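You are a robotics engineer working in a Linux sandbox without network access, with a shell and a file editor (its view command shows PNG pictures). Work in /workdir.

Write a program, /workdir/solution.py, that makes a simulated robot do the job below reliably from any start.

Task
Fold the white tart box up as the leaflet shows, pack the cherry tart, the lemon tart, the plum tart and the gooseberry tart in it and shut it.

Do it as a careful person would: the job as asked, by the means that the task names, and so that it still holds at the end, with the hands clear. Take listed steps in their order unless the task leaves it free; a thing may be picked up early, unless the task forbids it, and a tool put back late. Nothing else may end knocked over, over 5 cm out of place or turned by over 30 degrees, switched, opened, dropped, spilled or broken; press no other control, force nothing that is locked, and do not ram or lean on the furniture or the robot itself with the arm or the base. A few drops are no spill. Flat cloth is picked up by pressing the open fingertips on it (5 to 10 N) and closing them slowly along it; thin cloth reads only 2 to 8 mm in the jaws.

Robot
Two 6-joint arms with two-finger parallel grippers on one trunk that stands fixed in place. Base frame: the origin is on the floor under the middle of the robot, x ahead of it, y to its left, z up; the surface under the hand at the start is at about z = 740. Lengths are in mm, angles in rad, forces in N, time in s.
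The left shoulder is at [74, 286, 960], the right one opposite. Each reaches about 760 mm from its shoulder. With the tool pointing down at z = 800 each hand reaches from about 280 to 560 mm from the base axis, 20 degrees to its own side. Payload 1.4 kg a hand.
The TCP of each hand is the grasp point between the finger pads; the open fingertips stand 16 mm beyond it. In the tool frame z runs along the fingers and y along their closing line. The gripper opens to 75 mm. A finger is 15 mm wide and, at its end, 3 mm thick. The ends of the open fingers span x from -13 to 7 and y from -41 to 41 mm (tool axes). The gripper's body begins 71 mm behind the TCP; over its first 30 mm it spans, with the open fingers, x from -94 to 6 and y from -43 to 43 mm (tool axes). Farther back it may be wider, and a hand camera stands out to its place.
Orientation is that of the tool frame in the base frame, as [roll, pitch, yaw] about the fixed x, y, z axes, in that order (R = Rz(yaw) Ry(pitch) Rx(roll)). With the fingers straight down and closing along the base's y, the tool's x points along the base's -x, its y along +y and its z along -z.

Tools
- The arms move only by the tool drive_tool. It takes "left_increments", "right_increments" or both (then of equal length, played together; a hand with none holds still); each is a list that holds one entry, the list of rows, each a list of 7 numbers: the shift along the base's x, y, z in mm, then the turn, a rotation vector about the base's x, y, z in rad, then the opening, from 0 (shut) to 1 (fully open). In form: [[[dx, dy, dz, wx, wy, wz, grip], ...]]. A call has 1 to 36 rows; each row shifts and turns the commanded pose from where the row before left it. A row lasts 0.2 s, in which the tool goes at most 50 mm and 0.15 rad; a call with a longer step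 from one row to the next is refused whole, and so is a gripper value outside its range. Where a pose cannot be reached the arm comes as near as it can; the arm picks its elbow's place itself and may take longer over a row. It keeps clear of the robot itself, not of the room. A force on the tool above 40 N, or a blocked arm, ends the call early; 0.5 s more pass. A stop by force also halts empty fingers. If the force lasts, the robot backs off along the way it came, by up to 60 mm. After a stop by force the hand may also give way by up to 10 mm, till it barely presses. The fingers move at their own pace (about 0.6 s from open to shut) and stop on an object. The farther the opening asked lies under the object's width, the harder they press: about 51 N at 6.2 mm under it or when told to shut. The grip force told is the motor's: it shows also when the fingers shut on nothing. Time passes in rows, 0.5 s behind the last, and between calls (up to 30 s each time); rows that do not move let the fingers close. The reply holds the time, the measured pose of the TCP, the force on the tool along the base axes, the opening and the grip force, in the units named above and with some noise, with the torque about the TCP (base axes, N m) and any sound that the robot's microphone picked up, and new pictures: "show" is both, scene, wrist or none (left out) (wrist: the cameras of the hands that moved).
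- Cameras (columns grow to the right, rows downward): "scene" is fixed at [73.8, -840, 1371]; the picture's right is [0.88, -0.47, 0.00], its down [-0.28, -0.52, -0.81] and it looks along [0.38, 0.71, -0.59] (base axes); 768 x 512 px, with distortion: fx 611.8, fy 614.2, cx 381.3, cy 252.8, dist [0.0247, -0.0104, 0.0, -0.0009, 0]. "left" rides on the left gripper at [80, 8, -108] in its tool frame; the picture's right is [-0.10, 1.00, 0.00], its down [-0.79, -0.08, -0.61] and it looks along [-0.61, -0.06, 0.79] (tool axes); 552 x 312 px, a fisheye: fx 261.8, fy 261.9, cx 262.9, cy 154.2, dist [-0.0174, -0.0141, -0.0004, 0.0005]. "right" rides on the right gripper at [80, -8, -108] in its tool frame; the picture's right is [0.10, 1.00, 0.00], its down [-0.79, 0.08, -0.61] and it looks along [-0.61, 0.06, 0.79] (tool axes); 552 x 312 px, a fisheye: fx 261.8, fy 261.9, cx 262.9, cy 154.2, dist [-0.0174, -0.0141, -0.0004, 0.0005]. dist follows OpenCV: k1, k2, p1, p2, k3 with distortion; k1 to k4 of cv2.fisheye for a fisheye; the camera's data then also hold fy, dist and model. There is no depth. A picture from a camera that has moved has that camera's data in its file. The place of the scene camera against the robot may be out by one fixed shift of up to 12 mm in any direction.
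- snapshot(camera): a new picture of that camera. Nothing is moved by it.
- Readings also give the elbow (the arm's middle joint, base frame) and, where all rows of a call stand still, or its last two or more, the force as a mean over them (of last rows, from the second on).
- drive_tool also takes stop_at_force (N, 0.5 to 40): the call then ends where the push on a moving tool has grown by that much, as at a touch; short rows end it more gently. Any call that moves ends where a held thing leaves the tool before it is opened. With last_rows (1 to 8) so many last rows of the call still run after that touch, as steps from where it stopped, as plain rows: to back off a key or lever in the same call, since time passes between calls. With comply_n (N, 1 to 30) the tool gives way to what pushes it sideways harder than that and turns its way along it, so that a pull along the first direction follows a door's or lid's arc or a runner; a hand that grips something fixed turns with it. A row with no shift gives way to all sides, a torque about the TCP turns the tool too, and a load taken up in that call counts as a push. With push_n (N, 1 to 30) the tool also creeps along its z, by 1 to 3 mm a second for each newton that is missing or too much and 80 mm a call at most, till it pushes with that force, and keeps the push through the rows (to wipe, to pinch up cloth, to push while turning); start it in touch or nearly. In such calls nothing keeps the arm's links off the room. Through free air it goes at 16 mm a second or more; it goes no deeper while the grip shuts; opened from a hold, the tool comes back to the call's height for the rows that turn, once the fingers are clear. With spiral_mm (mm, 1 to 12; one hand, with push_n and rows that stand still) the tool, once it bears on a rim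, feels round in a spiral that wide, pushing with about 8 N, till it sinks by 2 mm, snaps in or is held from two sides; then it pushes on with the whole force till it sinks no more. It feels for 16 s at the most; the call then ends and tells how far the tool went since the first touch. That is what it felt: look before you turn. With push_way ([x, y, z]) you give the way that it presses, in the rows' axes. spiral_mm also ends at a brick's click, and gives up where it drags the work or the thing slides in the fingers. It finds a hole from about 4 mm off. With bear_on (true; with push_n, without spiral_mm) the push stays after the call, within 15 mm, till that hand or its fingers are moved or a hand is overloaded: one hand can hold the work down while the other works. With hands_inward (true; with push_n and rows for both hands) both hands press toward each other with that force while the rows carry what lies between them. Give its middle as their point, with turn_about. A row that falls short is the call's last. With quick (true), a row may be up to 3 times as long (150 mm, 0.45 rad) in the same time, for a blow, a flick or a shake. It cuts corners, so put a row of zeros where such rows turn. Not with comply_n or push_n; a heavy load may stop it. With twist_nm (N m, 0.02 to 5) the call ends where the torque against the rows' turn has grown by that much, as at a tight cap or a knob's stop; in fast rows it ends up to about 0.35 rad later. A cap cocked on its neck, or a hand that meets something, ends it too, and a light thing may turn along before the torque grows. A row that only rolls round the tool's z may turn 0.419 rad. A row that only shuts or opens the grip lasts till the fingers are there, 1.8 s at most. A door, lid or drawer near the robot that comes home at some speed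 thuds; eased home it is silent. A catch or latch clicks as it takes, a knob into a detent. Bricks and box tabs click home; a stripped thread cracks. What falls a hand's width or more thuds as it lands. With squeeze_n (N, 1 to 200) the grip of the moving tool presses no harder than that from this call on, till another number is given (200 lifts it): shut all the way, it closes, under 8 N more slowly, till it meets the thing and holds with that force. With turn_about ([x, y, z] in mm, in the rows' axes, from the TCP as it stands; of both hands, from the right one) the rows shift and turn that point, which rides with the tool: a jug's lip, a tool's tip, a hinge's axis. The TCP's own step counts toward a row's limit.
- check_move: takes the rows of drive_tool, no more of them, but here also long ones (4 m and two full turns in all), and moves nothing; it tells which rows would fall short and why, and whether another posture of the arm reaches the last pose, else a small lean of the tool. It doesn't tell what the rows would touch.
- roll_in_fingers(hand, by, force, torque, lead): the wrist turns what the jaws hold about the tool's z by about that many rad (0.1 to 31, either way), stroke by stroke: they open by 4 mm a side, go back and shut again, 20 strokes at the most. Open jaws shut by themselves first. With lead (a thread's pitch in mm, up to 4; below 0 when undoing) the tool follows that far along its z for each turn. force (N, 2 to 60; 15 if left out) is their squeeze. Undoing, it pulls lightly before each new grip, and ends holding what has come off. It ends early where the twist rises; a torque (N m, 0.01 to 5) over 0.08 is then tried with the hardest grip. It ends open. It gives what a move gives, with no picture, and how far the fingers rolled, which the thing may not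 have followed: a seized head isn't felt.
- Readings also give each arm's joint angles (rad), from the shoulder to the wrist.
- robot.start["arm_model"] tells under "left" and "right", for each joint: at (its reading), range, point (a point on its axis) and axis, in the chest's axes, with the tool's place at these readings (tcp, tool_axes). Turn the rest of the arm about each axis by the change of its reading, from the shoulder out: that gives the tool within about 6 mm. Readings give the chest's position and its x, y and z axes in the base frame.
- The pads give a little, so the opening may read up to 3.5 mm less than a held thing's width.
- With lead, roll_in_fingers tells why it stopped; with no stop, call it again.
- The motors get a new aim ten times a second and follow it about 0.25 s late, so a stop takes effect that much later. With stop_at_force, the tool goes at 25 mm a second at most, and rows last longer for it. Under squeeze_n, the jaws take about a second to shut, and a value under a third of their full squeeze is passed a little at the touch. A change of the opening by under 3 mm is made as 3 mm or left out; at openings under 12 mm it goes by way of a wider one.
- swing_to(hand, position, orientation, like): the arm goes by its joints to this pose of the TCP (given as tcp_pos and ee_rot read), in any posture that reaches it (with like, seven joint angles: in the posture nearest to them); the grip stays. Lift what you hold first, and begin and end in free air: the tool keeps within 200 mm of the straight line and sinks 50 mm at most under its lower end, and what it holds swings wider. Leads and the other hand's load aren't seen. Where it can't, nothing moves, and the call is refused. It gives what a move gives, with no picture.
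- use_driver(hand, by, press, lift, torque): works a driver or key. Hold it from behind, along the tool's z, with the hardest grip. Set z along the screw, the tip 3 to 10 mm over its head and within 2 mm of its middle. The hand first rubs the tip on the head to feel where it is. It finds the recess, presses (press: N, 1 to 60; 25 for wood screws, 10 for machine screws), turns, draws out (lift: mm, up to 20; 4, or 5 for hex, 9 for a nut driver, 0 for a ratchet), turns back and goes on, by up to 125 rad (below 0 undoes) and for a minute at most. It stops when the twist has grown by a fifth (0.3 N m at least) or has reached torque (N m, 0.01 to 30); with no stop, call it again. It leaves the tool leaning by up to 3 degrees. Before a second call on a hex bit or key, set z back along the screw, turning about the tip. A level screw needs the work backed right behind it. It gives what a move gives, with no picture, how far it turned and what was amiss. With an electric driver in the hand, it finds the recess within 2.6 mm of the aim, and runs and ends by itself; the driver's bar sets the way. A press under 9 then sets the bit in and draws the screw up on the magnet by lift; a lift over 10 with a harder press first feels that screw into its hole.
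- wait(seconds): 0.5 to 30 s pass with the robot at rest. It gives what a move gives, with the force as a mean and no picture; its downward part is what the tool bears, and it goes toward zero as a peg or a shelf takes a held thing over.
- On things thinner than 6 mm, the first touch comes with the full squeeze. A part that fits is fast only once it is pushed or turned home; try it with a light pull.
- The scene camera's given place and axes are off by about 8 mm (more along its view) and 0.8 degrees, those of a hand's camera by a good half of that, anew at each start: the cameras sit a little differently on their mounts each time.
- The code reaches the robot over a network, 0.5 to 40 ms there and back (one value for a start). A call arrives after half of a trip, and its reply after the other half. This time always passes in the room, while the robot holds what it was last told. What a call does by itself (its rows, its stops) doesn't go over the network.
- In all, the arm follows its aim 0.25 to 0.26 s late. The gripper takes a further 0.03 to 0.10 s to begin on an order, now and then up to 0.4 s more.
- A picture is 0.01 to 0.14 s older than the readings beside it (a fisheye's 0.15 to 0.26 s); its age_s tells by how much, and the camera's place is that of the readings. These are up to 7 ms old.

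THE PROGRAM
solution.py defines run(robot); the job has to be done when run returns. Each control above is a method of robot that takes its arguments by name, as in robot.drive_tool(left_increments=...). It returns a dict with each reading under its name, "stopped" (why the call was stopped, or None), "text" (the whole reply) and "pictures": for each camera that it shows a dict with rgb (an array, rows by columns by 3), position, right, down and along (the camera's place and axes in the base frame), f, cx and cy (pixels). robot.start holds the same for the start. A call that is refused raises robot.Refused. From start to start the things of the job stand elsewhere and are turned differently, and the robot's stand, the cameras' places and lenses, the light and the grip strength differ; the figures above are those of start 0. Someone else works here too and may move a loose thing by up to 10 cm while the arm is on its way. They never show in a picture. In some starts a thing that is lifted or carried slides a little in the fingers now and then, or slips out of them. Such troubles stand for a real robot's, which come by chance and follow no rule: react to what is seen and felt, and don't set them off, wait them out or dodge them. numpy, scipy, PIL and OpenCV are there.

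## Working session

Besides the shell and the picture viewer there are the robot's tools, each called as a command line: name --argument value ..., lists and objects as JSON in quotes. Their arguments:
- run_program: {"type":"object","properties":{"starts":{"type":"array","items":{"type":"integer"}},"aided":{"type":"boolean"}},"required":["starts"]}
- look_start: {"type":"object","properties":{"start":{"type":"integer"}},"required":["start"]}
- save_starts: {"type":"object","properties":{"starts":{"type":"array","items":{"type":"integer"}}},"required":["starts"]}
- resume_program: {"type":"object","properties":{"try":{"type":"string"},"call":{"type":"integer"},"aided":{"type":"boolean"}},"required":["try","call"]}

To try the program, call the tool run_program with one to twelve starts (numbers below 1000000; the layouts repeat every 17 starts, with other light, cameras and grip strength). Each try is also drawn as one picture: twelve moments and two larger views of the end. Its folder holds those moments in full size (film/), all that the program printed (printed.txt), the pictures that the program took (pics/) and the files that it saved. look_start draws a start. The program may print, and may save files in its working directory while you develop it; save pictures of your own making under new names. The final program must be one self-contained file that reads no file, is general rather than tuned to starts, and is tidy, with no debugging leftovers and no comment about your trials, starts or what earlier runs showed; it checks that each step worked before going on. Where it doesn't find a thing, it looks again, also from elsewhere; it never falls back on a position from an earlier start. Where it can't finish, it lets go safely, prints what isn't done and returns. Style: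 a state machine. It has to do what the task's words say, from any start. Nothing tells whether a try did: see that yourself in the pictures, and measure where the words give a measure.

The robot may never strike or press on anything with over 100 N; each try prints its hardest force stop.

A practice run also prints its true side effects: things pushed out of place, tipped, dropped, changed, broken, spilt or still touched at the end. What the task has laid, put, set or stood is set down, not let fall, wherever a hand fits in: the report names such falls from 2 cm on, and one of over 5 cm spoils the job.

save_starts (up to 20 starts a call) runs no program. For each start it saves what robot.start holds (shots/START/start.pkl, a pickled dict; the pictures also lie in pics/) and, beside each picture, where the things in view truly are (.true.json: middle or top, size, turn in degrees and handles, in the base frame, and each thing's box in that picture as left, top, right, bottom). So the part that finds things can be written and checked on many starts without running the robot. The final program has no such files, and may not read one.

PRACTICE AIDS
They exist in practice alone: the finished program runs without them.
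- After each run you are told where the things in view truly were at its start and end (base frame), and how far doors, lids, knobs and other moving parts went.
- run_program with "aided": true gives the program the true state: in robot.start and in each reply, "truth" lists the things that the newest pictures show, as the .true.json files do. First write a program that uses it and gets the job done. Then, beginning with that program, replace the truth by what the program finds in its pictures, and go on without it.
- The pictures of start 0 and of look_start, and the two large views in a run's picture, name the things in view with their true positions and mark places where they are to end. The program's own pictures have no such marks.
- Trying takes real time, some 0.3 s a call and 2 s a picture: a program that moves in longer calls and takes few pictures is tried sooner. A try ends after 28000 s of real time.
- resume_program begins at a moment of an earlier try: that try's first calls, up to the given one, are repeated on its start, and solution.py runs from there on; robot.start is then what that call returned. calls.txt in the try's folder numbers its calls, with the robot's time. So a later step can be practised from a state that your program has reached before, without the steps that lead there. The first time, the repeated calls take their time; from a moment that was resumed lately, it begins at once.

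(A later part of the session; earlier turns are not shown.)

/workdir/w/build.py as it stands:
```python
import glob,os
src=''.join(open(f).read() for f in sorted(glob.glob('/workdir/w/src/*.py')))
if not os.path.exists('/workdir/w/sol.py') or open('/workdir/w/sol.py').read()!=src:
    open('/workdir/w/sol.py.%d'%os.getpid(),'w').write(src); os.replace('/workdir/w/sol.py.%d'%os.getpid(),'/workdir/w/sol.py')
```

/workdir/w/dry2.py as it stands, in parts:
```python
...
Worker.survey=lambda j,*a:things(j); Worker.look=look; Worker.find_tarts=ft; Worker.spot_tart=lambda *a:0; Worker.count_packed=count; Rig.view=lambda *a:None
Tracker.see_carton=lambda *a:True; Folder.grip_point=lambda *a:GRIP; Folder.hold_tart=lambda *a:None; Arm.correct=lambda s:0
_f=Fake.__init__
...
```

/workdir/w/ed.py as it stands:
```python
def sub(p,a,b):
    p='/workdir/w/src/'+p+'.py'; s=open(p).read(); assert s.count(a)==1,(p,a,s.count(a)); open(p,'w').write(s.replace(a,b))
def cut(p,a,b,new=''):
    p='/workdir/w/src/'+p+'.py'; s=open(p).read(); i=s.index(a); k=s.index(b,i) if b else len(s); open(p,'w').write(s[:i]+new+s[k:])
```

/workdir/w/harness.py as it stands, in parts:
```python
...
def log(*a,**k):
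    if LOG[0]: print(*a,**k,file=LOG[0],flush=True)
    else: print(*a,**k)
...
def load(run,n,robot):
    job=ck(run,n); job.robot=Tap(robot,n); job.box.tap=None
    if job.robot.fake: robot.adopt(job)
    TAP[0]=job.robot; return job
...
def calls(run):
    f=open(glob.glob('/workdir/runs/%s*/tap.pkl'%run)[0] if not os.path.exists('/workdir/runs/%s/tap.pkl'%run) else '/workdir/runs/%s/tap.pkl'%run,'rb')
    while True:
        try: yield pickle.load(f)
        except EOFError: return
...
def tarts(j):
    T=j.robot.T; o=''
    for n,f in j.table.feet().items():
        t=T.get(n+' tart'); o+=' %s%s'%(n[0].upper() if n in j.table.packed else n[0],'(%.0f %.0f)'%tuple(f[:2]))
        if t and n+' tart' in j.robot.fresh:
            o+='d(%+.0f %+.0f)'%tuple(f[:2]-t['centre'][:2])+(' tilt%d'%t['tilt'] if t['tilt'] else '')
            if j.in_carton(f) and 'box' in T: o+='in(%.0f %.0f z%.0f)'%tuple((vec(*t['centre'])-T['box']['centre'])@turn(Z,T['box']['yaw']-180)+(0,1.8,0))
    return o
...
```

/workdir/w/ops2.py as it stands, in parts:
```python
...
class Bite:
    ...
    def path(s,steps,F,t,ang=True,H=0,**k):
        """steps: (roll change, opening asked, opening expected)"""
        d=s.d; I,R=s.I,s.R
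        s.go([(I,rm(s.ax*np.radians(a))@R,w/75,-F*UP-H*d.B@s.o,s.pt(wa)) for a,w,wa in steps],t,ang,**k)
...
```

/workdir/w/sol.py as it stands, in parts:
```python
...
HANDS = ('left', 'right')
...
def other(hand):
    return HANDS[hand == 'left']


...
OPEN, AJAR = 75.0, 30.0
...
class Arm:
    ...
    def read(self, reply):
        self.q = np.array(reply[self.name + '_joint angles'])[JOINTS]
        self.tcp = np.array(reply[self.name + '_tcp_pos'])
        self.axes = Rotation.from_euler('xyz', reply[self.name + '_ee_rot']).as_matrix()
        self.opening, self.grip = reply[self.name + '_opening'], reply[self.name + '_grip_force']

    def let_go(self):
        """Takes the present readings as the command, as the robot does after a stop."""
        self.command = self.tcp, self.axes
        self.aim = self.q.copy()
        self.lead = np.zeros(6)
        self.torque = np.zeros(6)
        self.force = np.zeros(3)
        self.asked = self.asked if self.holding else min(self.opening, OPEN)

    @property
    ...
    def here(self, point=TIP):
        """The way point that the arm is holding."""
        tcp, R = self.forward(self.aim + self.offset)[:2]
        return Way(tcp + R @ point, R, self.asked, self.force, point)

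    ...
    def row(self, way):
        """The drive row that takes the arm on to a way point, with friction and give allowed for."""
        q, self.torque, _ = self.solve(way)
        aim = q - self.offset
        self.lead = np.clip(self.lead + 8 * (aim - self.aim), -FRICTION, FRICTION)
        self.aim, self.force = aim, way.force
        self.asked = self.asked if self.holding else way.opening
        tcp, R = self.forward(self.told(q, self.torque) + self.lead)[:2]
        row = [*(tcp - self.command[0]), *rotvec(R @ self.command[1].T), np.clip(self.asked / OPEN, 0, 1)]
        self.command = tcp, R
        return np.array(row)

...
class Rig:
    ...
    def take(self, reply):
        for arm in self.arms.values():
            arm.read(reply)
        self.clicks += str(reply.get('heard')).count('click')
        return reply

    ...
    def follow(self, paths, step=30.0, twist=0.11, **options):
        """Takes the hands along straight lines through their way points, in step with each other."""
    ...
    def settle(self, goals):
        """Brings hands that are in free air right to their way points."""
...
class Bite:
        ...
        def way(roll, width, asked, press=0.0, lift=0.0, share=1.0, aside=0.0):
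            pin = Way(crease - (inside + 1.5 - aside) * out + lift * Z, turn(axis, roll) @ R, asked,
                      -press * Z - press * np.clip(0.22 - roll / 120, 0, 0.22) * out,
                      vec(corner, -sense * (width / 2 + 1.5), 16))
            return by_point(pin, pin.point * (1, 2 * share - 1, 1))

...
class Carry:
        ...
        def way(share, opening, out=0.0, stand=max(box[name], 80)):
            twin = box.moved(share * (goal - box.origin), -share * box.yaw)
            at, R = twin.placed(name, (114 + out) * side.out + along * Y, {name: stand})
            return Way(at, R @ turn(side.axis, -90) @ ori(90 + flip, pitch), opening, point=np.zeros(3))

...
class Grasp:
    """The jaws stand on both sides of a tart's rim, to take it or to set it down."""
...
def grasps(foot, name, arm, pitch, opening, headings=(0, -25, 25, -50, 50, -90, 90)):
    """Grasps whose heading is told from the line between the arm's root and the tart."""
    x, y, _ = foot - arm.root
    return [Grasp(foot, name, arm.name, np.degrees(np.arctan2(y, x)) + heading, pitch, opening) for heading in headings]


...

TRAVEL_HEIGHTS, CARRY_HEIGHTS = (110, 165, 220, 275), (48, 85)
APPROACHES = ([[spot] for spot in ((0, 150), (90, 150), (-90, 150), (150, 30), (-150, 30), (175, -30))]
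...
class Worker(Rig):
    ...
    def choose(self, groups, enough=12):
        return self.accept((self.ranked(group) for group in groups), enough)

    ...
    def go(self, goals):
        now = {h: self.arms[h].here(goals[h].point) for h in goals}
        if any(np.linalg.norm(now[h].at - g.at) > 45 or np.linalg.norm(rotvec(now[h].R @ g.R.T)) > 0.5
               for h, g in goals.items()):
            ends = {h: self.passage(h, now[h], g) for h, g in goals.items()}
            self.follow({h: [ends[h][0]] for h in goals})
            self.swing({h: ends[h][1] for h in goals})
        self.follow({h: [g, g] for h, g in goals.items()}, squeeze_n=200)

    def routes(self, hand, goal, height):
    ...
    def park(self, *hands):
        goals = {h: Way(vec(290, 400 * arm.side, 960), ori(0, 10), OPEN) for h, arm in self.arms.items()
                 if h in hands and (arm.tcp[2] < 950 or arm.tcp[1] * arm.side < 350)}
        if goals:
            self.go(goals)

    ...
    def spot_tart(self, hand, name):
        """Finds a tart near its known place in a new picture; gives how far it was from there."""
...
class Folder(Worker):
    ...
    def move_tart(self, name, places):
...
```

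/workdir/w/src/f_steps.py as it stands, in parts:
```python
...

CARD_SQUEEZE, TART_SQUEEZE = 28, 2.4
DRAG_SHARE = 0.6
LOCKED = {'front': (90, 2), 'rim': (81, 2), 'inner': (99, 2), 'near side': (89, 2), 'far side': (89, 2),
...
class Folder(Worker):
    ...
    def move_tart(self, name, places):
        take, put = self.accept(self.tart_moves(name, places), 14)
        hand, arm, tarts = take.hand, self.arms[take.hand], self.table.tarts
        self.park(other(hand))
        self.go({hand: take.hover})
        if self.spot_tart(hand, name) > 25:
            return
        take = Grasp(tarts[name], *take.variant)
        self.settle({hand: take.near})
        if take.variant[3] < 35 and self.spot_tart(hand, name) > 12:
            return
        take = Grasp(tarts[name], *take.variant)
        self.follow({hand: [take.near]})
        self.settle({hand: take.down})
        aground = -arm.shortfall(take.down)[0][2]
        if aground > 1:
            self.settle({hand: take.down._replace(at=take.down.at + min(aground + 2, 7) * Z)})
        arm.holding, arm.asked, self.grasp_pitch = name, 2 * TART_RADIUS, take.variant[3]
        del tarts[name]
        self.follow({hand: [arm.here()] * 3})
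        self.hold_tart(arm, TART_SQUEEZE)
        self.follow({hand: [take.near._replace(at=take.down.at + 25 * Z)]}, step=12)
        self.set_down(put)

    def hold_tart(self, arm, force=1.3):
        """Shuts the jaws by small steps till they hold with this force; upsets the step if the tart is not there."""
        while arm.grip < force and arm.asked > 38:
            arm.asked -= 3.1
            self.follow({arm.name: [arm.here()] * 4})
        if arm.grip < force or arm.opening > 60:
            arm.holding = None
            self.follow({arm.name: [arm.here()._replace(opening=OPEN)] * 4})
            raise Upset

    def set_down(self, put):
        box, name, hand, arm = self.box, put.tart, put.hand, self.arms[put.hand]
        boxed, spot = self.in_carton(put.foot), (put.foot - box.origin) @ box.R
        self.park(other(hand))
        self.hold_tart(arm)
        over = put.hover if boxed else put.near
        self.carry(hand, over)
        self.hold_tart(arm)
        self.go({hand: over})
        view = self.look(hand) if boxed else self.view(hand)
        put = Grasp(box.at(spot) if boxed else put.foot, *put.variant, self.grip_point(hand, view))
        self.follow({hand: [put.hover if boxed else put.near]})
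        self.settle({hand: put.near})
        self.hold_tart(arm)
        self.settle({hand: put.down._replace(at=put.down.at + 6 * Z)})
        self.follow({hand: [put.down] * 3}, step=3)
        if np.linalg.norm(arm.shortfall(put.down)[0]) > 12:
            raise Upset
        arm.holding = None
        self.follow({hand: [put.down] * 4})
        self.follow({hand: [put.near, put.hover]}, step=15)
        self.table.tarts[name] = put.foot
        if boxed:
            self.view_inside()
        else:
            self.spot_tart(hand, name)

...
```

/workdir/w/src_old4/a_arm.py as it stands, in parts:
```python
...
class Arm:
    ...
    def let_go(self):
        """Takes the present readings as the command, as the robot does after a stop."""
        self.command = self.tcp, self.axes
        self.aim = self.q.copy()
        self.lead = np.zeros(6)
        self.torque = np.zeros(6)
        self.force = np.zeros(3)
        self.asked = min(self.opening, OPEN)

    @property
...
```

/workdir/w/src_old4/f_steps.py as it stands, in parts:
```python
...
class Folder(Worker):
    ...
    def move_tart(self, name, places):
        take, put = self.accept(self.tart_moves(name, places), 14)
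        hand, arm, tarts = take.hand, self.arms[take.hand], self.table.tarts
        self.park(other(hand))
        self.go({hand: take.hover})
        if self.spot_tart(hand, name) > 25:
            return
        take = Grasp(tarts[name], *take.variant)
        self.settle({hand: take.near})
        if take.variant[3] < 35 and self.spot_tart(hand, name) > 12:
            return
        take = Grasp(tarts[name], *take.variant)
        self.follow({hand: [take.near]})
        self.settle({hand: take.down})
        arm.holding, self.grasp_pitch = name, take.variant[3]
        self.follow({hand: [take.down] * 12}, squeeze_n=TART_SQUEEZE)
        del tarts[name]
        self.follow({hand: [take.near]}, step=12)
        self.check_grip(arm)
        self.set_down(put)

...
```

```bash
cd /workdir/w; grep -n "^#" ../runs/093_start24/log.txt | sed -n 7,9p; cat > /workdir/solution.py <<'E'
import sys; sys.path.insert(0,'/workdir/w')
from harness import *
def run(robot):
    j=load('093_start24',102,robot); j.lid_presses=0
    for a in j.arms.values(): a.grip=0
    j.move_tart('plum',j.asides); j.move_tart('cherry',j.asides); j.move_tart('lemon',j.asides)
E
```

```text
23:#97 t191 raise a side
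25:#99 t192 bring the carton within reach
30:#120 t225 find the tarts
```

resume_program --try "093_start24" --call 102 --aided true

```text
start 24: the program crashed; ended at 199 s after 0 calls; force stops 0; side effects: none; picture: runs/095_start24/film.png
truly, at the start (base frame, mm): white tart box middle [479.0, 126.0, 741.0], turned -168.0 degrees; cherry tart middle [382.0, 394.0, 750.0], turned 69.0 degrees; white tart box inside top [479.0, 124.0, 743.0], turned -168.0 degrees; lemon tart middle [607.0, 351.0, 750.0], turned 92.0 degrees; plum tart middle [403.0, -309.0, 750.0], turned 112.0 degrees; gooseberry tart middle [490.0, -374.0, 750.0], turned 157.0 degrees; white tart box right front ear middle [352.0, 215.0, 741.0], turned to -0.0 degrees (shut 90.0, open 0.0); white tart box right side middle [374.0, 104.0, 741.0], turned to -0.0 degrees (shut 90.0, open 0.0); white tart box right lid wing middle [429.0, -112.0, 741.0], turned to 0.0 degrees (shut 90.0, open 0.0); white tart box front wall middle [457.0, 236.0, 741.0], turned to -0.0 degrees (shut 90.0, open 0.0); white tart box wall top middle [451.0, 264.0, 741.0], turned to -0.0 degrees (shut 90.0, open 0.0); white tart box right back ear middle [397.0, -5.0, 741.0], turned to 0.0 degrees (shut 90.0, open 0.0); white tart box inner wall middle [445.0, 292.0, 741.0], turned to -0.0 degrees (shut 90.0, open 0.0); white tart box lid middle [523.0, -89.0, 741.0], turned to 0.0 degrees (shut 90.0, open 0.0); white tart box back wall middle [502.0, 16.0, 741.0], turned to -0.0 degrees (shut 90.0, open 0.0); white tart box left front ear middle [561.0, 257.0, 741.0], turned to -0.0 degrees (shut 90.0, open 0.0)
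truly, at the end (base frame, mm): white tart box middle [480.0, 126.0, 742.0], turned -169.0 degrees; cherry tart middle [382.0, 394.0, 750.0], turned 69.0 degrees; white tart box inside top [480.0, 124.0, 743.0], turned -169.0 degrees; lemon tart middle [607.0, 351.0, 750.0], turned 92.0 degrees; plum tart middle [403.0, -309.0, 750.0], turned 112.0 degrees; gooseberry tart middle [490.0, -374.0, 750.0], turned 157.0 degrees; white tart box right front ear middle [370.0, 219.0, 766.0], turned to 0.0 degrees (shut 90.0, open 0.0); white tart box inner wall middle [446.0, 292.0, 742.0], turned to -0.0 degrees (shut 90.0, open 0.0); white tart box wall top middle [452.0, 264.0, 742.0], turned to -0.0 degrees (shut 90.0, open 0.0); white tart box front wall middle [457.0, 236.0, 742.0], turned to 0.0 degrees (shut 90.0, open 0.0); white tart box right side middle [392.0, 108.0, 766.0], turned to 72.2 degrees (shut 90.0, open 0.0); white tart box right lid wing middle [429.0, -111.0, 742.0], turned to 0.0 degrees (shut 90.0, open 0.0); white tart box left front ear middle [562.0, 258.0, 742.0], turned to 0.0 degrees (shut 90.0, open 0.0); white tart box lid flap middle [544.0, -189.0, 742.0], turned to 0.0 degrees (shut 90.0, open 0.0)
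truly, parts that move: white tart box right front ear turns from 90 (shut) to 0 (open) degrees: -0 at the start, -0 to -0 on the way, 0 at the end; white tart box right side turns from 90 (shut) to 0 (open) degrees: -0 at the start, -0 to 125.5 on the way, 72.2 at the end; white tart box right lid wing turns from 90 (shut) to 0 (open) degrees: 0 at the start, 0 to 0 on the way, 0 at the end; white tart box front wall turns from 90 (shut) to 0 (open) degrees: -0 at the start, -0 to -0 on the way, 0 at the end; white tart box wall top turns from 90 (shut) to 0 (open) degrees: -0 at the start, -0 to -0 on the way, -0 at the end; white tart box right back ear turns from 90 (shut) to 0 (open) degrees: 0 at the start, 0 to 0 on the way, 0 at the end; white tart box inner wall turns from 90 (shut) to 0 (open) degrees: -0 at the start, -0 to -0 on the way, -0 at the end; white tart box lid turns from 90 (shut) to 0 (open) degrees: 0 at the start, 0 to 0 on the way, 0 at the end
Traceback (most recent call last):
  File "solution.py", line 4, in run
    j=load('093_start24',102,robot); j.lid_presses=0
  File "/workdir/w/harness.py", line 49, in load
    job=ck(run,n); job.robot=Tap(robot,n); job.box.tap=None
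  File "/workdir/w/harness.py", line 47, in ck
    def ck(run,n): return pickle.load(open(glob.glob('/workdir/runs/%s*/ck_%d.pkl'%(run,n))[0],'rb'))
                                           ~~~~~~~~~~~~~~~~~~~~~~~~~~~~~~~~~~~~~~~~~~~~~~~~^^^
IndexError: list index out of range
```

```bash
cd /workdir; sed -i 's/,102,/,99,/' solution.py
```

```text
(no output)
```

resume_program --try "093_start24" --call 99 --aided true

```text
start 24: the program ran to its end; ended at 300 s after 100 calls; force stops 0; side effects: gk tart0 broken; picture: runs/096_start24/film.png
truly, at the start (base frame, mm): white tart box middle [479.0, 126.0, 741.0], turned -168.0 degrees; cherry tart middle [382.0, 394.0, 750.0], turned 69.0 degrees; white tart box inside top [479.0, 124.0, 743.0], turned -168.0 degrees; lemon tart middle [607.0, 351.0, 750.0], turned 92.0 degrees; plum tart middle [403.0, -309.0, 750.0], turned 112.0 degrees; gooseberry tart middle [490.0, -374.0, 750.0], turned 157.0 degrees; white tart box right front ear middle [352.0, 215.0, 741.0], turned to -0.0 degrees (shut 90.0, open 0.0); white tart box right side middle [374.0, 104.0, 741.0], turned to -0.0 degrees (shut 90.0, open 0.0); white tart box right lid wing middle [429.0, -112.0, 741.0], turned to 0.0 degrees (shut 90.0, open 0.0); white tart box front wall middle [457.0, 236.0, 741.0], turned to -0.0 degrees (shut 90.0, open 0.0); white tart box wall top middle [451.0, 264.0, 741.0], turned to -0.0 degrees (shut 90.0, open 0.0); white tart box right back ear middle [397.0, -5.0, 741.0], turned to 0.0 degrees (shut 90.0, open 0.0); white tart box inner wall middle [445.0, 292.0, 741.0], turned to -0.0 degrees (shut 90.0, open 0.0); white tart box lid middle [523.0, -89.0, 741.0], turned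 to 0.0 degrees (shut 90.0, open 0.0); white tart box back wall middle [502.0, 16.0, 741.0], turned to -0.0 degrees (shut 90.0, open 0.0); white tart box left front ear middle [561.0, 257.0, 741.0], turned to -0.0 degrees (shut 90.0, open 0.0)
truly, at the end (base frame, mm): white tart box middle [480.0, 126.0, 742.0], turned -169.0 degrees; cherry tart middle [385.0, 402.0, 750.0], turned 69.0 degrees; white tart box inside top [480.0, 124.0, 743.0], turned -169.0 degrees; lemon tart middle [514.0, 422.0, 750.0], turned 101.0 degrees; plum tart middle [386.0, -420.0, 750.0], turned 93.0 degrees; gooseberry tart middle [490.0, -374.0, 750.0], turned 157.0 degrees; white tart box inner wall middle [446.0, 292.0, 742.0], turned to -0.0 degrees (shut 90.0, open 0.0); white tart box wall top middle [452.0, 264.0, 742.0], turned to -0.0 degrees (shut 90.0, open 0.0); white tart box left front ear middle [562.0, 258.0, 742.0], turned to 0.0 degrees (shut 90.0, open 0.0); white tart box front wall middle [457.0, 236.0, 742.0], turned to 0.0 degrees (shut 90.0, open 0.0); white tart box right front ear middle [370.0, 219.0, 766.0], turned to 0.0 degrees (shut 90.0, open 0.0); white tart box left side middle [585.0, 147.0, 742.0], turned to 0.0 degrees (shut 90.0, open 0.0); white tart box right side middle [392.0, 108.0, 766.0], turned to 72.2 degrees (shut 90.0, open 0.0); white tart box right lid wing middle [429.0, -111.0, 742.0], turned to 0.0 degrees (shut 90.0, open 0.0); white tart box lid flap middle [544.0, -189.0, 742.0], turned to 0.0 degrees (shut 90.0, open 0.0); white tart box left back ear middle [607.0, 38.0, 742.0], turned to 0.0 degrees (shut 90.0, open 0.0)
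truly, parts that move: white tart box right front ear turns from 90 (shut) to 0 (open) degrees: -0 at the start, -0 to -0 on the way, 0 at the end; white tart box right side turns from 90 (shut) to 0 (open) degrees: -0 at the start, -0 to 125.5 on the way, 72.2 at the end; white tart box right lid wing turns from 90 (shut) to 0 (open) degrees: 0 at the start, 0 to 0 on the way, 0 at the end; white tart box front wall turns from 90 (shut) to 0 (open) degrees: -0 at the start, -0 to -0 on the way, 0 at the end; white tart box wall top turns from 90 (shut) to 0 (open) degrees: -0 at the start, -0 to -0 on the way, -0 at the end; white tart box right back ear turns from 90 (shut) to 0 (open) degrees: 0 at the start, 0 to 0 on the way, 0 at the end; white tart box inner wall turns from 90 (shut) to 0 (open) degrees: -0 at the start, -0 to -0 on the way, -0 at the end; white tart box lid turns from 90 (shut) to 0 (open) degrees: 0 at the start, 0 to 0 on the way, 0 at the end
```

```bash
cd /workdir/w; cat ../runs/096_start24/log.txt | grep -v spot_tart | cut -c1-160; python - <<'E'
from harness import *
last=None; o=[]
for n,name,k,r in calls('096_start24'):
    if name=='drive_tool':
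        for h in HANDS:
            if h+'_increments' in k and r[h+'_opening']<70: o.append('%d:%.1f>%.1f/%.1f z%.0f F%.0f'%(n,k[h+'_increments'][0][-1][6]*75,r[h+'_opening'],r[h+'_grip_force'],r[h+'_tcp_pos'][2],r[h+'_force'][2]))
print(' | '.join(o))
E
```

```text
    room 40 (plum,right,-3,5,75) (plum,right,-21,5,75)
    #115 >> stopped in row 3 (right hand): the held thing left the tool; the commanded pose is now the measured one 
    carry (-168 -413 48) (-205 -517 48)
    grip [-3.  0.  0.] w46.2
    room 40 (cherry,left,16,5,75) (cherry,left,17,5,75)
    #149 >> stopped in row 4 (left hand): the held thing left the tool; the commanded pose is now the measured one 
    #151 >> stopped in row 2 (left hand): the held thing left the tool; the commanded pose is now the measured one 
    #152 >> stopped in row 4 (left hand): the held thing left the tool; the commanded pose is now the measured one 
    carry (-42 286 48) (-36 294 48)
    grip [-3.  0.  0.] w39.8
    room 40 (lemon,left,5,18,75) (lemon,left,15,18,75)
    #181 >> stopped in row 3 (left hand): the held thing left the tool; the commanded pose is now the measured one 
    carry (172 195 48) (91 287 48)
    grip [-3.5 -0.1  0.1] w46.2
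114:53.0>53.2/1.6 z755 F5 | 115:49.9>48.6/1.5 z756 F1 | 116:46.8>46.2/2.9 z756 F1 | 117:46.8>46.2/2.2 z777 F-1 | 118:46.8>46.2/2.8 z788 F-0 | 119:46.8>46.2/2.4 z788 F-1 | 121:46.8>46.2/2.7 z788 F-0 | 122:46.8>46.2/2.2 z788 F-1 | 123:46.8>46.2/2.7 z791 F-1 | 124:46.8>46.2/2.7 z792 F-1 | 125:46.8>46.2/2.1 z791 F0 | 126:46.8>46.2/3.0 z760 F1 | 127:46.8>46.2/3.3 z756 F4 | 148:53.0>53.0/0.1 z759 F-1 | 149:49.9>47.1/1.7 z759 F1 | 150:46.8>46.9/2.2 z759 F0 | 151:43.7>44.0/0.0 z759 F-0 | 152:40.6>39.8/4.1 z759 F-1 | 153:40.6>39.8/2.9 z782 F-1 | 154:40.6>39.8/2.8 z792 F-1 | 155:40.6>39.8/2.8 z792 F-1 | 157:40.6>39.8/3.5 z792 F-2 | 158:40.6>39.8/2.6 z792 F-2 | 159:40.6>39.8/3.0 z795 F-2 | 160:40.6>39.8/3.8 z766 F-0 | 161:40.6>39.8/3.9 z764 F-0 | 162:40.6>39.8/2.9 z759 F0 | 180:53.0>53.0/1.1 z755 F5 | 181:49.9>48.6/1.0 z756 F1 | 182:46.8>46.2/2.6 z756 F1 | 183:46.8>46.2/2.1 z775 F-2 | 184:46.8>46.2/2.7 z782 F-1 | 185:46.8>46.2/2.8 z785 F-1 | 187:46.8>46.2/2.2 z786 F-0 | 188:46.8>46.2/2.6 z786 F-1 | 189:46.8>46.2/2.5 z791 F-1 | 190:46.8>46.2/2.4 z792 F-1 | 191:46.8>46.2/2.6 z792 F-1 | 192:46.8>46.2/2.4 z767 F-0 | 193:46.8>46.2/2.5 z760 F-1 | 194:46.8>46.2/2.2 z760 F-0 | 195:46.8>46.2/2.9 z760 F-1 | 196:46.8>46.2/2.3 z756 F0
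```

```bash
cd /workdir/w; python - <<'E'
from ed import *
sub('a_arm',"""        self.aim, self.force = aim, way.force
        self.asked = self.asked if self.holding else way.opening
""","""        self.aim, self.force, self.asked = aim, way.force, 0 if self.holding else way.opening
""")
sub('a_arm',"        self.asked = self.asked if self.holding else min(self.opening, OPEN)\n","        self.asked = min(self.opening, OPEN)\n")
sub('a_arm',"""reply[self.name + '_grip_force']
""","""reply[self.name + '_grip_force']
        self.borne = reply[self.name + '_force'][2]
""")
sub('e_job',"""        self.follow({h: [g, g] for h, g in goals.items()}, squeeze_n=200)
""","""        laden = any(arm.holding for arm in self.arms.values())
        self.follow({h: [g, g] for h, g in goals.items()}, squeeze_n=TART_SQUEEZE if laden else 200)
""")
sub('f_steps',"CARD_SQUEEZE, TART_SQUEEZE = 28, 2.4\n","")
sub('e_job',"TRAVEL_HEIGHTS, CARRY","CARD_SQUEEZE, TART_SQUEEZE = 28, 3\nTRAVEL_HEIGHTS, CARRY")
cut('f_steps',"""        self.settle({hand: take.down})
        aground""","    def set_down(",'''        self.settle({hand: take.down})
        for higher in (3, 6):
            if arm.borne > 2.5:
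                self.settle({hand: take.down._replace(at=take.down.at + higher * Z)})
        arm.holding, self.grasp_pitch = name, take.variant[3]
        del tarts[name]
        self.follow({hand: [arm.here()] * 12}, squeeze_n=TART_SQUEEZE)
        self.check_grip(arm)
        self.follow({hand: [take.down._replace(at=take.down.at + 25 * Z)]}, step=12)
        self.set_down(put)

    def check_grip(self, arm):
        """Waits for the jaws to come to rest on the tart; upsets the step if it is not between them."""
        for _ in range(5):
            if 36 < arm.opening < 56 and arm.grip > 0.7:
                return
            self.follow({arm.name: [arm.here()] * 5})
        arm.holding = None
        self.follow({arm.name: [arm.here()._replace(opening=OPEN)] * 4})
        raise Upset

''')
s=open('src/f_steps.py').read().replace('self.hold_tart(arm)','self.check_grip(arm)'); open('src/f_steps.py','w').write(s)
E
sed -i 's/Folder.hold_tart=/Folder.check_grip=/' dry2.py
cat > /workdir/solution.py <<'E'
import sys; sys.path.insert(0,'/workdir/w')
from harness import *
def run(robot):
    j=load('093_start24',99,robot); j.lid_presses=0; t=j.robot
    for a in j.arms.values(): a.grip=a.borne=0
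    for name,hand,sq in (('plum','right',2),('gooseberry','right',3),('lemon','left',2.5),('cherry','left',4)):
        arm=j.arms[hand]; j.park(other(hand)); take=j.choose(grasps(j.table.tarts[name],name,arm,p,OPEN) for p in (5,18))
        j.go({hand:take.hover}); j.spot_tart(hand,name); take=Grasp(j.table.tarts[name],*take.variant); j.settle({hand:take.near}); j.spot_tart(hand,name); take=Grasp(j.table.tarts[name],*take.variant)
        j.settle({hand:take.down}); o=['F%.1f'%arm.borne]
        for higher in (3,6):
            if arm.borne>2.5: j.settle({hand:take.down._replace(at=take.down.at+higher*Z)}); o.append('F%.1f'%arm.borne)
        for i in range(10):
            arm.holding=name; j.follow({hand:[arm.here()]*12},squeeze_n=sq); a='%.1f/%.1f'%(arm.opening,arm.grip); j.follow({hand:[arm.here()]*6}); o.append(a+'>%.1f/%.1f'%(arm.opening,arm.grip))
            arm.holding=None; j.follow({hand:[arm.here()._replace(opening=75-(i*1.7)%8)]*5})
        log('  ',sq,*o); j.follow({hand:[take.near,take.hover]})
E
```

```text
(no output)
```

resume_program --try "093_start24" --call 99 --aided true

```text
start 24: the program ran to its end; ended at 569 s after 178 calls; force stops 0; side effects: none; picture: runs/097_start24/film.png
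truly, at the start (base frame, mm): white tart box middle [479.0, 126.0, 741.0], turned -168.0 degrees; cherry tart middle [382.0, 394.0, 750.0], turned 69.0 degrees; white tart box inside top [479.0, 124.0, 743.0], turned -168.0 degrees; lemon tart middle [607.0, 351.0, 750.0], turned 92.0 degrees; plum tart middle [403.0, -309.0, 750.0], turned 112.0 degrees; gooseberry tart middle [490.0, -374.0, 750.0], turned 157.0 degrees; white tart box right front ear middle [352.0, 215.0, 741.0], turned to -0.0 degrees (shut 90.0, open 0.0); white tart box right side middle [374.0, 104.0, 741.0], turned to -0.0 degrees (shut 90.0, open 0.0); white tart box right lid wing middle [429.0, -112.0, 741.0], turned to 0.0 degrees (shut 90.0, open 0.0); white tart box front wall middle [457.0, 236.0, 741.0], turned to -0.0 degrees (shut 90.0, open 0.0); white tart box wall top middle [451.0, 264.0, 741.0], turned to -0.0 degrees (shut 90.0, open 0.0); white tart box right back ear middle [397.0, -5.0, 741.0], turned to 0.0 degrees (shut 90.0, open 0.0); white tart box inner wall middle [445.0, 292.0, 741.0], turned to -0.0 degrees (shut 90.0, open 0.0); white tart box lid middle [523.0, -89.0, 741.0], turned to 0.0 degrees (shut 90.0, open 0.0); white tart box back wall middle [502.0, 16.0, 741.0], turned to -0.0 degrees (shut 90.0, open 0.0); white tart box left front ear middle [561.0, 257.0, 741.0], turned to -0.0 degrees (shut 90.0, open 0.0)
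truly, at the end (base frame, mm): white tart box middle [480.0, 126.0, 742.0], turned -169.0 degrees; cherry tart middle [382.0, 393.0, 750.0], turned 71.0 degrees; white tart box inside top [480.0, 124.0, 743.0], turned -169.0 degrees; lemon tart middle [604.0, 347.0, 750.0], turned 94.0 degrees; plum tart middle [403.0, -315.0, 750.0], turned 113.0 degrees; gooseberry tart middle [489.0, -373.0, 750.0], turned 160.0 degrees; white tart box inner wall middle [446.0, 292.0, 742.0], turned to -0.0 degrees (shut 90.0, open 0.0); white tart box wall top middle [452.0, 264.0, 742.0], turned to -0.0 degrees (shut 90.0, open 0.0); white tart box right front ear middle [370.0, 219.0, 766.0], turned to 0.0 degrees (shut 90.0, open 0.0); white tart box front wall middle [457.0, 236.0, 742.0], turned to 0.0 degrees (shut 90.0, open 0.0); white tart box left front ear middle [562.0, 258.0, 742.0], turned to 0.0 degrees (shut 90.0, open 0.0); white tart box right side middle [392.0, 108.0, 766.0], turned to 72.2 degrees (shut 90.0, open 0.0); white tart box left side middle [585.0, 147.0, 742.0], turned to 0.0 degrees (shut 90.0, open 0.0); white tart box right lid wing middle [429.0, -111.0, 742.0], turned to 0.0 degrees (shut 90.0, open 0.0); white tart box lid flap middle [544.0, -189.0, 742.0], turned to 0.0 degrees (shut 90.0, open 0.0); white tart box right back ear middle [414.0, -1.0, 766.0], turned to 0.0 degrees (shut 90.0, open 0.0)
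truly, parts that move: white tart box right front ear turns from 90 (shut) to 0 (open) degrees: -0 at the start, -0 to -0 on the way, 0 at the end; white tart box right side turns from 90 (shut) to 0 (open) degrees: -0 at the start, -0 to 72.2 on the way, 72.2 at the end; white tart box right lid wing turns from 90 (shut) to 0 (open) degrees: 0 at the start, 0 to 0 on the way, 0 at the end; white tart box front wall turns from 90 (shut) to 0 (open) degrees: -0 at the start, -0 to -0 on the way, 0 at the end; white tart box wall top turns from 90 (shut) to 0 (open) degrees: -0 at the start, -0 to -0 on the way, -0 at the end; white tart box right back ear turns from 90 (shut) to 0 (open) degrees: 0 at the start, 0 to 0 on the way, 0 at the end; white tart box inner wall turns from 90 (shut) to 0 (open) degrees: -0 at the start, -0 to -0 on the way, -0 at the end; white tart box lid turns from 90 (shut) to 0 (open) degrees: 0 at the start, 0 to 0 on the way, 0 at the end
```

```bash
cd /workdir/w; cat ../runs/097_start24/log.txt | grep -v "spot_tart\|room" | cut -c1-260
```

```text
   2 F6.4 F-0.6 47.5/1.4>47.5/2.1 46.4/2.7>46.4/2.5 47.7/1.6>47.7/1.7 46.4/3.0>46.4/3.0 47.1/2.1>47.1/1.7 46.6/2.4>46.6/2.3 46.4/2.3>46.4/2.4 46.9/1.6>46.9/2.2 48.2/0.8>48.2/1.5 47.7/1.5>47.7/1.6
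   3 F5.3 F2.4 45.3/3.4>45.1/3.2 43.6/5.0>43.6/4.4 45.3/3.9>45.3/2.7 46.2/2.8>46.2/2.0 45.5/2.5>45.5/2.8 46.4/2.2>46.4/2.1 45.8/2.8>45.8/3.0 45.5/3.0>45.5/2.6 46.0/2.9>46.0/2.3 46.4/2.0>46.4/2.4
   2.5 F2.5 47.1/1.9>47.1/1.5 42.2/4.9>42.2/5.0 45.1/2.1>45.1/2.1 44.0/3.1>44.0/3.0 45.1/2.2>45.1/2.6 46.2/1.6>46.2/2.6 46.2/2.6>46.2/1.3 44.9/3.1>44.9/3.2 41.4/4.4>41.4/5.2 44.9/2.5>44.9/1.9
   4 F0.3 42.9/7.4>42.5/5.3 42.2/5.2>42.5/5.1 45.3/2.7>45.3/3.0 42.9/5.4>42.9/5.3 45.1/2.8>45.1/2.9 42.0/5.7>42.0/5.6 41.8/5.5>41.8/5.6 41.8/5.8>41.8/4.7 44.4/3.2>44.4/3.2 44.4/2.6>44.4/2.9
```

```bash
cd /workdir; ls w/src; wc -l w/src/*; cat w/devrun.py; cat w/harness.py
```

```text
a_arm.py
b_see.py
b_table.py
c_move.py
d_plan.py
e_job.py
f_steps.py
   226 w/src/a_arm.py
   499 w/src/b_see.py
   100 w/src/b_table.py
   121 w/src/c_move.py
   487 w/src/d_plan.py
   245 w/src/e_job.py
   556 w/src/f_steps.py
  2234 total
import sys; sys.path.insert(0,'/workdir/w')
from harness import *
def run(robot):
    j=fresh(robot); j.work(); finish(j)
import sys,os,pickle,time,copy,glob,traceback
sys.path.insert(0,'/workdir/w'); exec(open('/workdir/w/build.py').read())
import sol
from sol import *
np.set_printoptions(suppress=True,precision=1,linewidth=220)
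SH={'right side':'near side','left side':'far side','right front ear':'near front ear','left front ear':'far front ear','right back ear':'near back ear','left back ear':'far back ear','front wall':'front','wall top':'rim','inner wall':'inner','back wall':'back','lid':'lid','right lid wing':'near wing','left lid wing':'far wing','lid flap':'flap'}
AB={n:''.join(w[0] for w in n.split()).upper() if ' ' in n else n[:2] for n in PANELS}
LOG=[None]
def log(*a,**k):
    if LOG[0]: print(*a,**k,file=LOG[0],flush=True)
    else: print(*a,**k)
class Tap:
    mute=()
    def __init__(s,robot,n=0):
        s.robot=robot; s.start=robot.start; s.Refused=robot.Refused; s.n=n; s.T={}; s.fresh=set(); s.fake=type(robot).__name__=='Fake'; s.t=0
        s.f=open('tap.pkl','wb'); s.note('start',{},robot.start)
        if not s.fake: LOG[0]=open('log.txt','w')
    def note(s,name,k,r):
        if r.get('truth'): s.fresh=set()
        for t in r.get('truth') or []:
            n=t['name'].replace('white tart box','').strip() or 'box'; n=SH.get(n,n); s.T[n]=t; s.fresh.add(n)
        pickle.dump((s.n,name,k,{a:b for a,b in r.items() if a!='pictures'}),s.f); s.f.flush(); s.r=r; s.t=r.get('t',s.t)
        ex=[l for l in r.get('text','').split('\n') if l and not l.startswith(('t:','left_','right_','chest','left joints','right joints','pictures','stops so far','stopped in'))]
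        if name=='drive_tool' and (ex or r.get('stopped')): log('    #%d >>'%s.n,r.get('stopped') or '',' | '.join(ex)[:200])
    def __getattr__(s,name):
        f=getattr(s.robot,name)
        def call(**k):
            s.n+=1; r=f(**k); s.note(name,k,r); return r
        return call
    def true(s,box=None,tol=0):
        b=s.T.get('box'); o=''
        if b:
            y=(b['yaw'])%360-180; c=np.array(b['centre'][:2])-turn(Z,y)[:2,1]*1.8
            o='(%.0f %.0f y%d%s)'%(*c,y,' tilt%d'%b['tilt'] if b['tilt'] else '')
        if box is not None: o+=' d(%+.0f %+.0f %+.1f)'%(*(box.origin[:2]-c),box.yaw-y) if b else ' est(%.0f %.0f %.1f)'%(*box.origin[:2],box.yaw)
        last=s.__dict__.setdefault('shown',{})
        for n in list(PANELS)[1:]:
            t=s.T[n]['now'] if n in s.fresh else None; e=box[n] if box is not None else t or 0
            if abs(e-last.get(n,(0,0))[0])>3 or t is not None and (abs(t-last.get(n,(0,0))[1])>3 or abs(t-e)>5) or tol<0 and abs(e)>2:
                o+=' %s=%s'%(AB[n],'?' if t is None else '%.0f'%t)+('/%.0f'%e if box is not None else '')+('!' if t is not None and abs(t-e)>7 else ''); last[n]=e,e if t is None else t
        return o
    def peek(s,box=None,tag=''):
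        s.snapshot(camera='scene'); log('    #%d %s'%(s.n,tag),s.true(box))
def save(job,tap):
    if tap.fake: return
    job.robot=None; pickle.dump(job,open('ck_%d.pkl'%tap.n,'wb')); job.robot=tap
def ck(run,n): return pickle.load(open(glob.glob('/workdir/runs/%s*/ck_%d.pkl'%(run,n))[0],'rb'))
def load(run,n,robot):
    job=ck(run,n); job.robot=Tap(robot,n); job.box.tap=None
    if job.robot.fake: robot.adopt(job)
    TAP[0]=job.robot; return job
def fresh(robot):
    TAP[0]=Tap(robot); return Job(TAP[0])
TAP=[None]
def calls(run):
    f=open(glob.glob('/workdir/runs/%s*/tap.pkl'%run)[0] if not os.path.exists('/workdir/runs/%s/tap.pkl'%run) else '/workdir/runs/%s/tap.pkl'%run,'rb')
    while True:
        try: yield pickle.load(f)
        except EOFError: return
def wrap(cls,name):
    def deco(f):
        old=getattr(cls,name); setattr(cls,name,lambda s,*a,**k:f(old,s,*a,**k))
    return deco
@wrap(Rig,'view')
def _(old,j,hand):
    v=old(j,hand); t=j.robot
    if not t.fake: pickle.dump((t.n,hand,j.box,t.r['pictures'][hand],dict(t.T),set(t.fresh)),open('look_%d.pkl'%t.n,'wb'))
    return v
SHARES=[]
@wrap(Tracker,'trial')
def _(old,b,*a):
    r=old(b,*a); SHARES.append(r[:2]); return r
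@wrap(Tracker,'see_carton')
def _(old,b,hand,view,*a):
    SHARES.clear(); r=old(b,hand,view,*a)
    if TAP[0]: log('    #%d %s %s%s'%(TAP[0].n,hand[0],'q' if r else 'FAIL','/'.join('%.2f'%x[0] for x in (SHARES if len(SHARES)<8 else [max(SHARES,key=lambda x:x[1]),SHARES[0],SHARES[1]]))),TAP[0].true(b))
    return r
@wrap(Worker,'accept')
def _(old,j,options,enough):
    seen=[]
    def spy():
        for g in options: g=list(g); seen.extend(g); yield g
    try: r=old(j,spy(),enough)
    except Upset: log('    NO PLAN'); raise
    fmt=lambda p:'%s%s'%(getattr(p,'name',''),tuple(round(x) if isinstance(x,float) else x for x in p.variant))
    log('    room %.0f'%max(x[0] for x in seen),*[fmt(p).replace("'","").replace(', ',',') for p in (r if isinstance(r,tuple) else [r])]); return r
def tarts(j):
    T=j.robot.T; o=''
    for n,f in j.table.feet().items():
        t=T.get(n+' tart'); o+=' %s%s'%(n[0].upper() if n in j.table.packed else n[0],'(%.0f %.0f)'%tuple(f[:2]))
        if t and n+' tart' in j.robot.fresh:
            o+='d(%+.0f %+.0f)'%tuple(f[:2]-t['centre'][:2])+(' tilt%d'%t['tilt'] if t['tilt'] else '')
            if j.in_carton(f) and 'box' in T: o+='in(%.0f %.0f z%.0f)'%tuple((vec(*t['centre'])-T['box']['centre'])@turn(Z,T['box']['yaw']-180)+(0,1.8,0))
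    return o
for nm in ('find_tarts','spot_tart','count_packed'):
    @wrap(Worker,nm)
    def _(old,j,*a,nm=nm,**k):
        try: return old(j,*a,**k)
        finally: log('    #%d %s'%(j.robot.n,nm),tarts(j))
@wrap(Folder,'grip_point')
def _(old,j,hand,view):
    r=old(j,hand,view); log('    grip',r,'w%.1f'%j.arms[hand].opening); return r
@wrap(Worker,'carry')
def _(old,j,hand,goal):
    f=j.follow; seen=[]
    j.follow=lambda p,**k:(seen.append(p),f(p,**k))[1]
    try: r=old(j,hand,goal)
    finally: del j.follow
    log('    carry',*(['(%.0f %.0f %.0f)'%tuple((w.at-j.box.origin)@j.box.R) for w in seen[0][hand][1:-1]] if seen else ['NO ROUTE'])); return r
STOP=[99]
@wrap(Job,'advance')
def _(old,j):
    if j.stage>=STOP[0]: raise Trouble('dev stop')
    save(j,j.robot); log('#%d t%.0f %s'%(j.robot.n,j.robot.t,j.next_state()[0]))
    if j.stage==1 and not j.tries['raise a side']: log('    goal',j.goal,'edge',j.table.edge,'in way',j.in_the_way(j.goal))
    old(j)
@wrap(Worker,'withdraw')
def _(old,j):
    e=sys.exc_info()
    if e[0]: log('    UPSET in',' < '.join(f.name for f in traceback.extract_tb(e[2])[::-1][:4]))
    old(j)
def finish(j):
    t=j.robot; save(j,t)
    if not t.fake:
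        j.park('right'); j.go({'left':j.lookout('left',*j.box.at(0,70,0)[:2],-30,5)}); t.snapshot(camera='left'); log('END #%d t%.0f'%(t.n,t.t),t.true(j.box,-1)); j.park('left')
def start_no(): return int(os.getcwd().split('start')[-1])
def angles(t,cams=('left',),tag=''):
    for c in cams: t.snapshot(camera=c)
    log('    #%d %s'%(t.n,tag),' '.join('%s=%.0f'%(AB[n],t.T[n]['now']) for n in ('front','rim','inner','near side','far side','near front ear','far front ear') if n in t.fresh))
```

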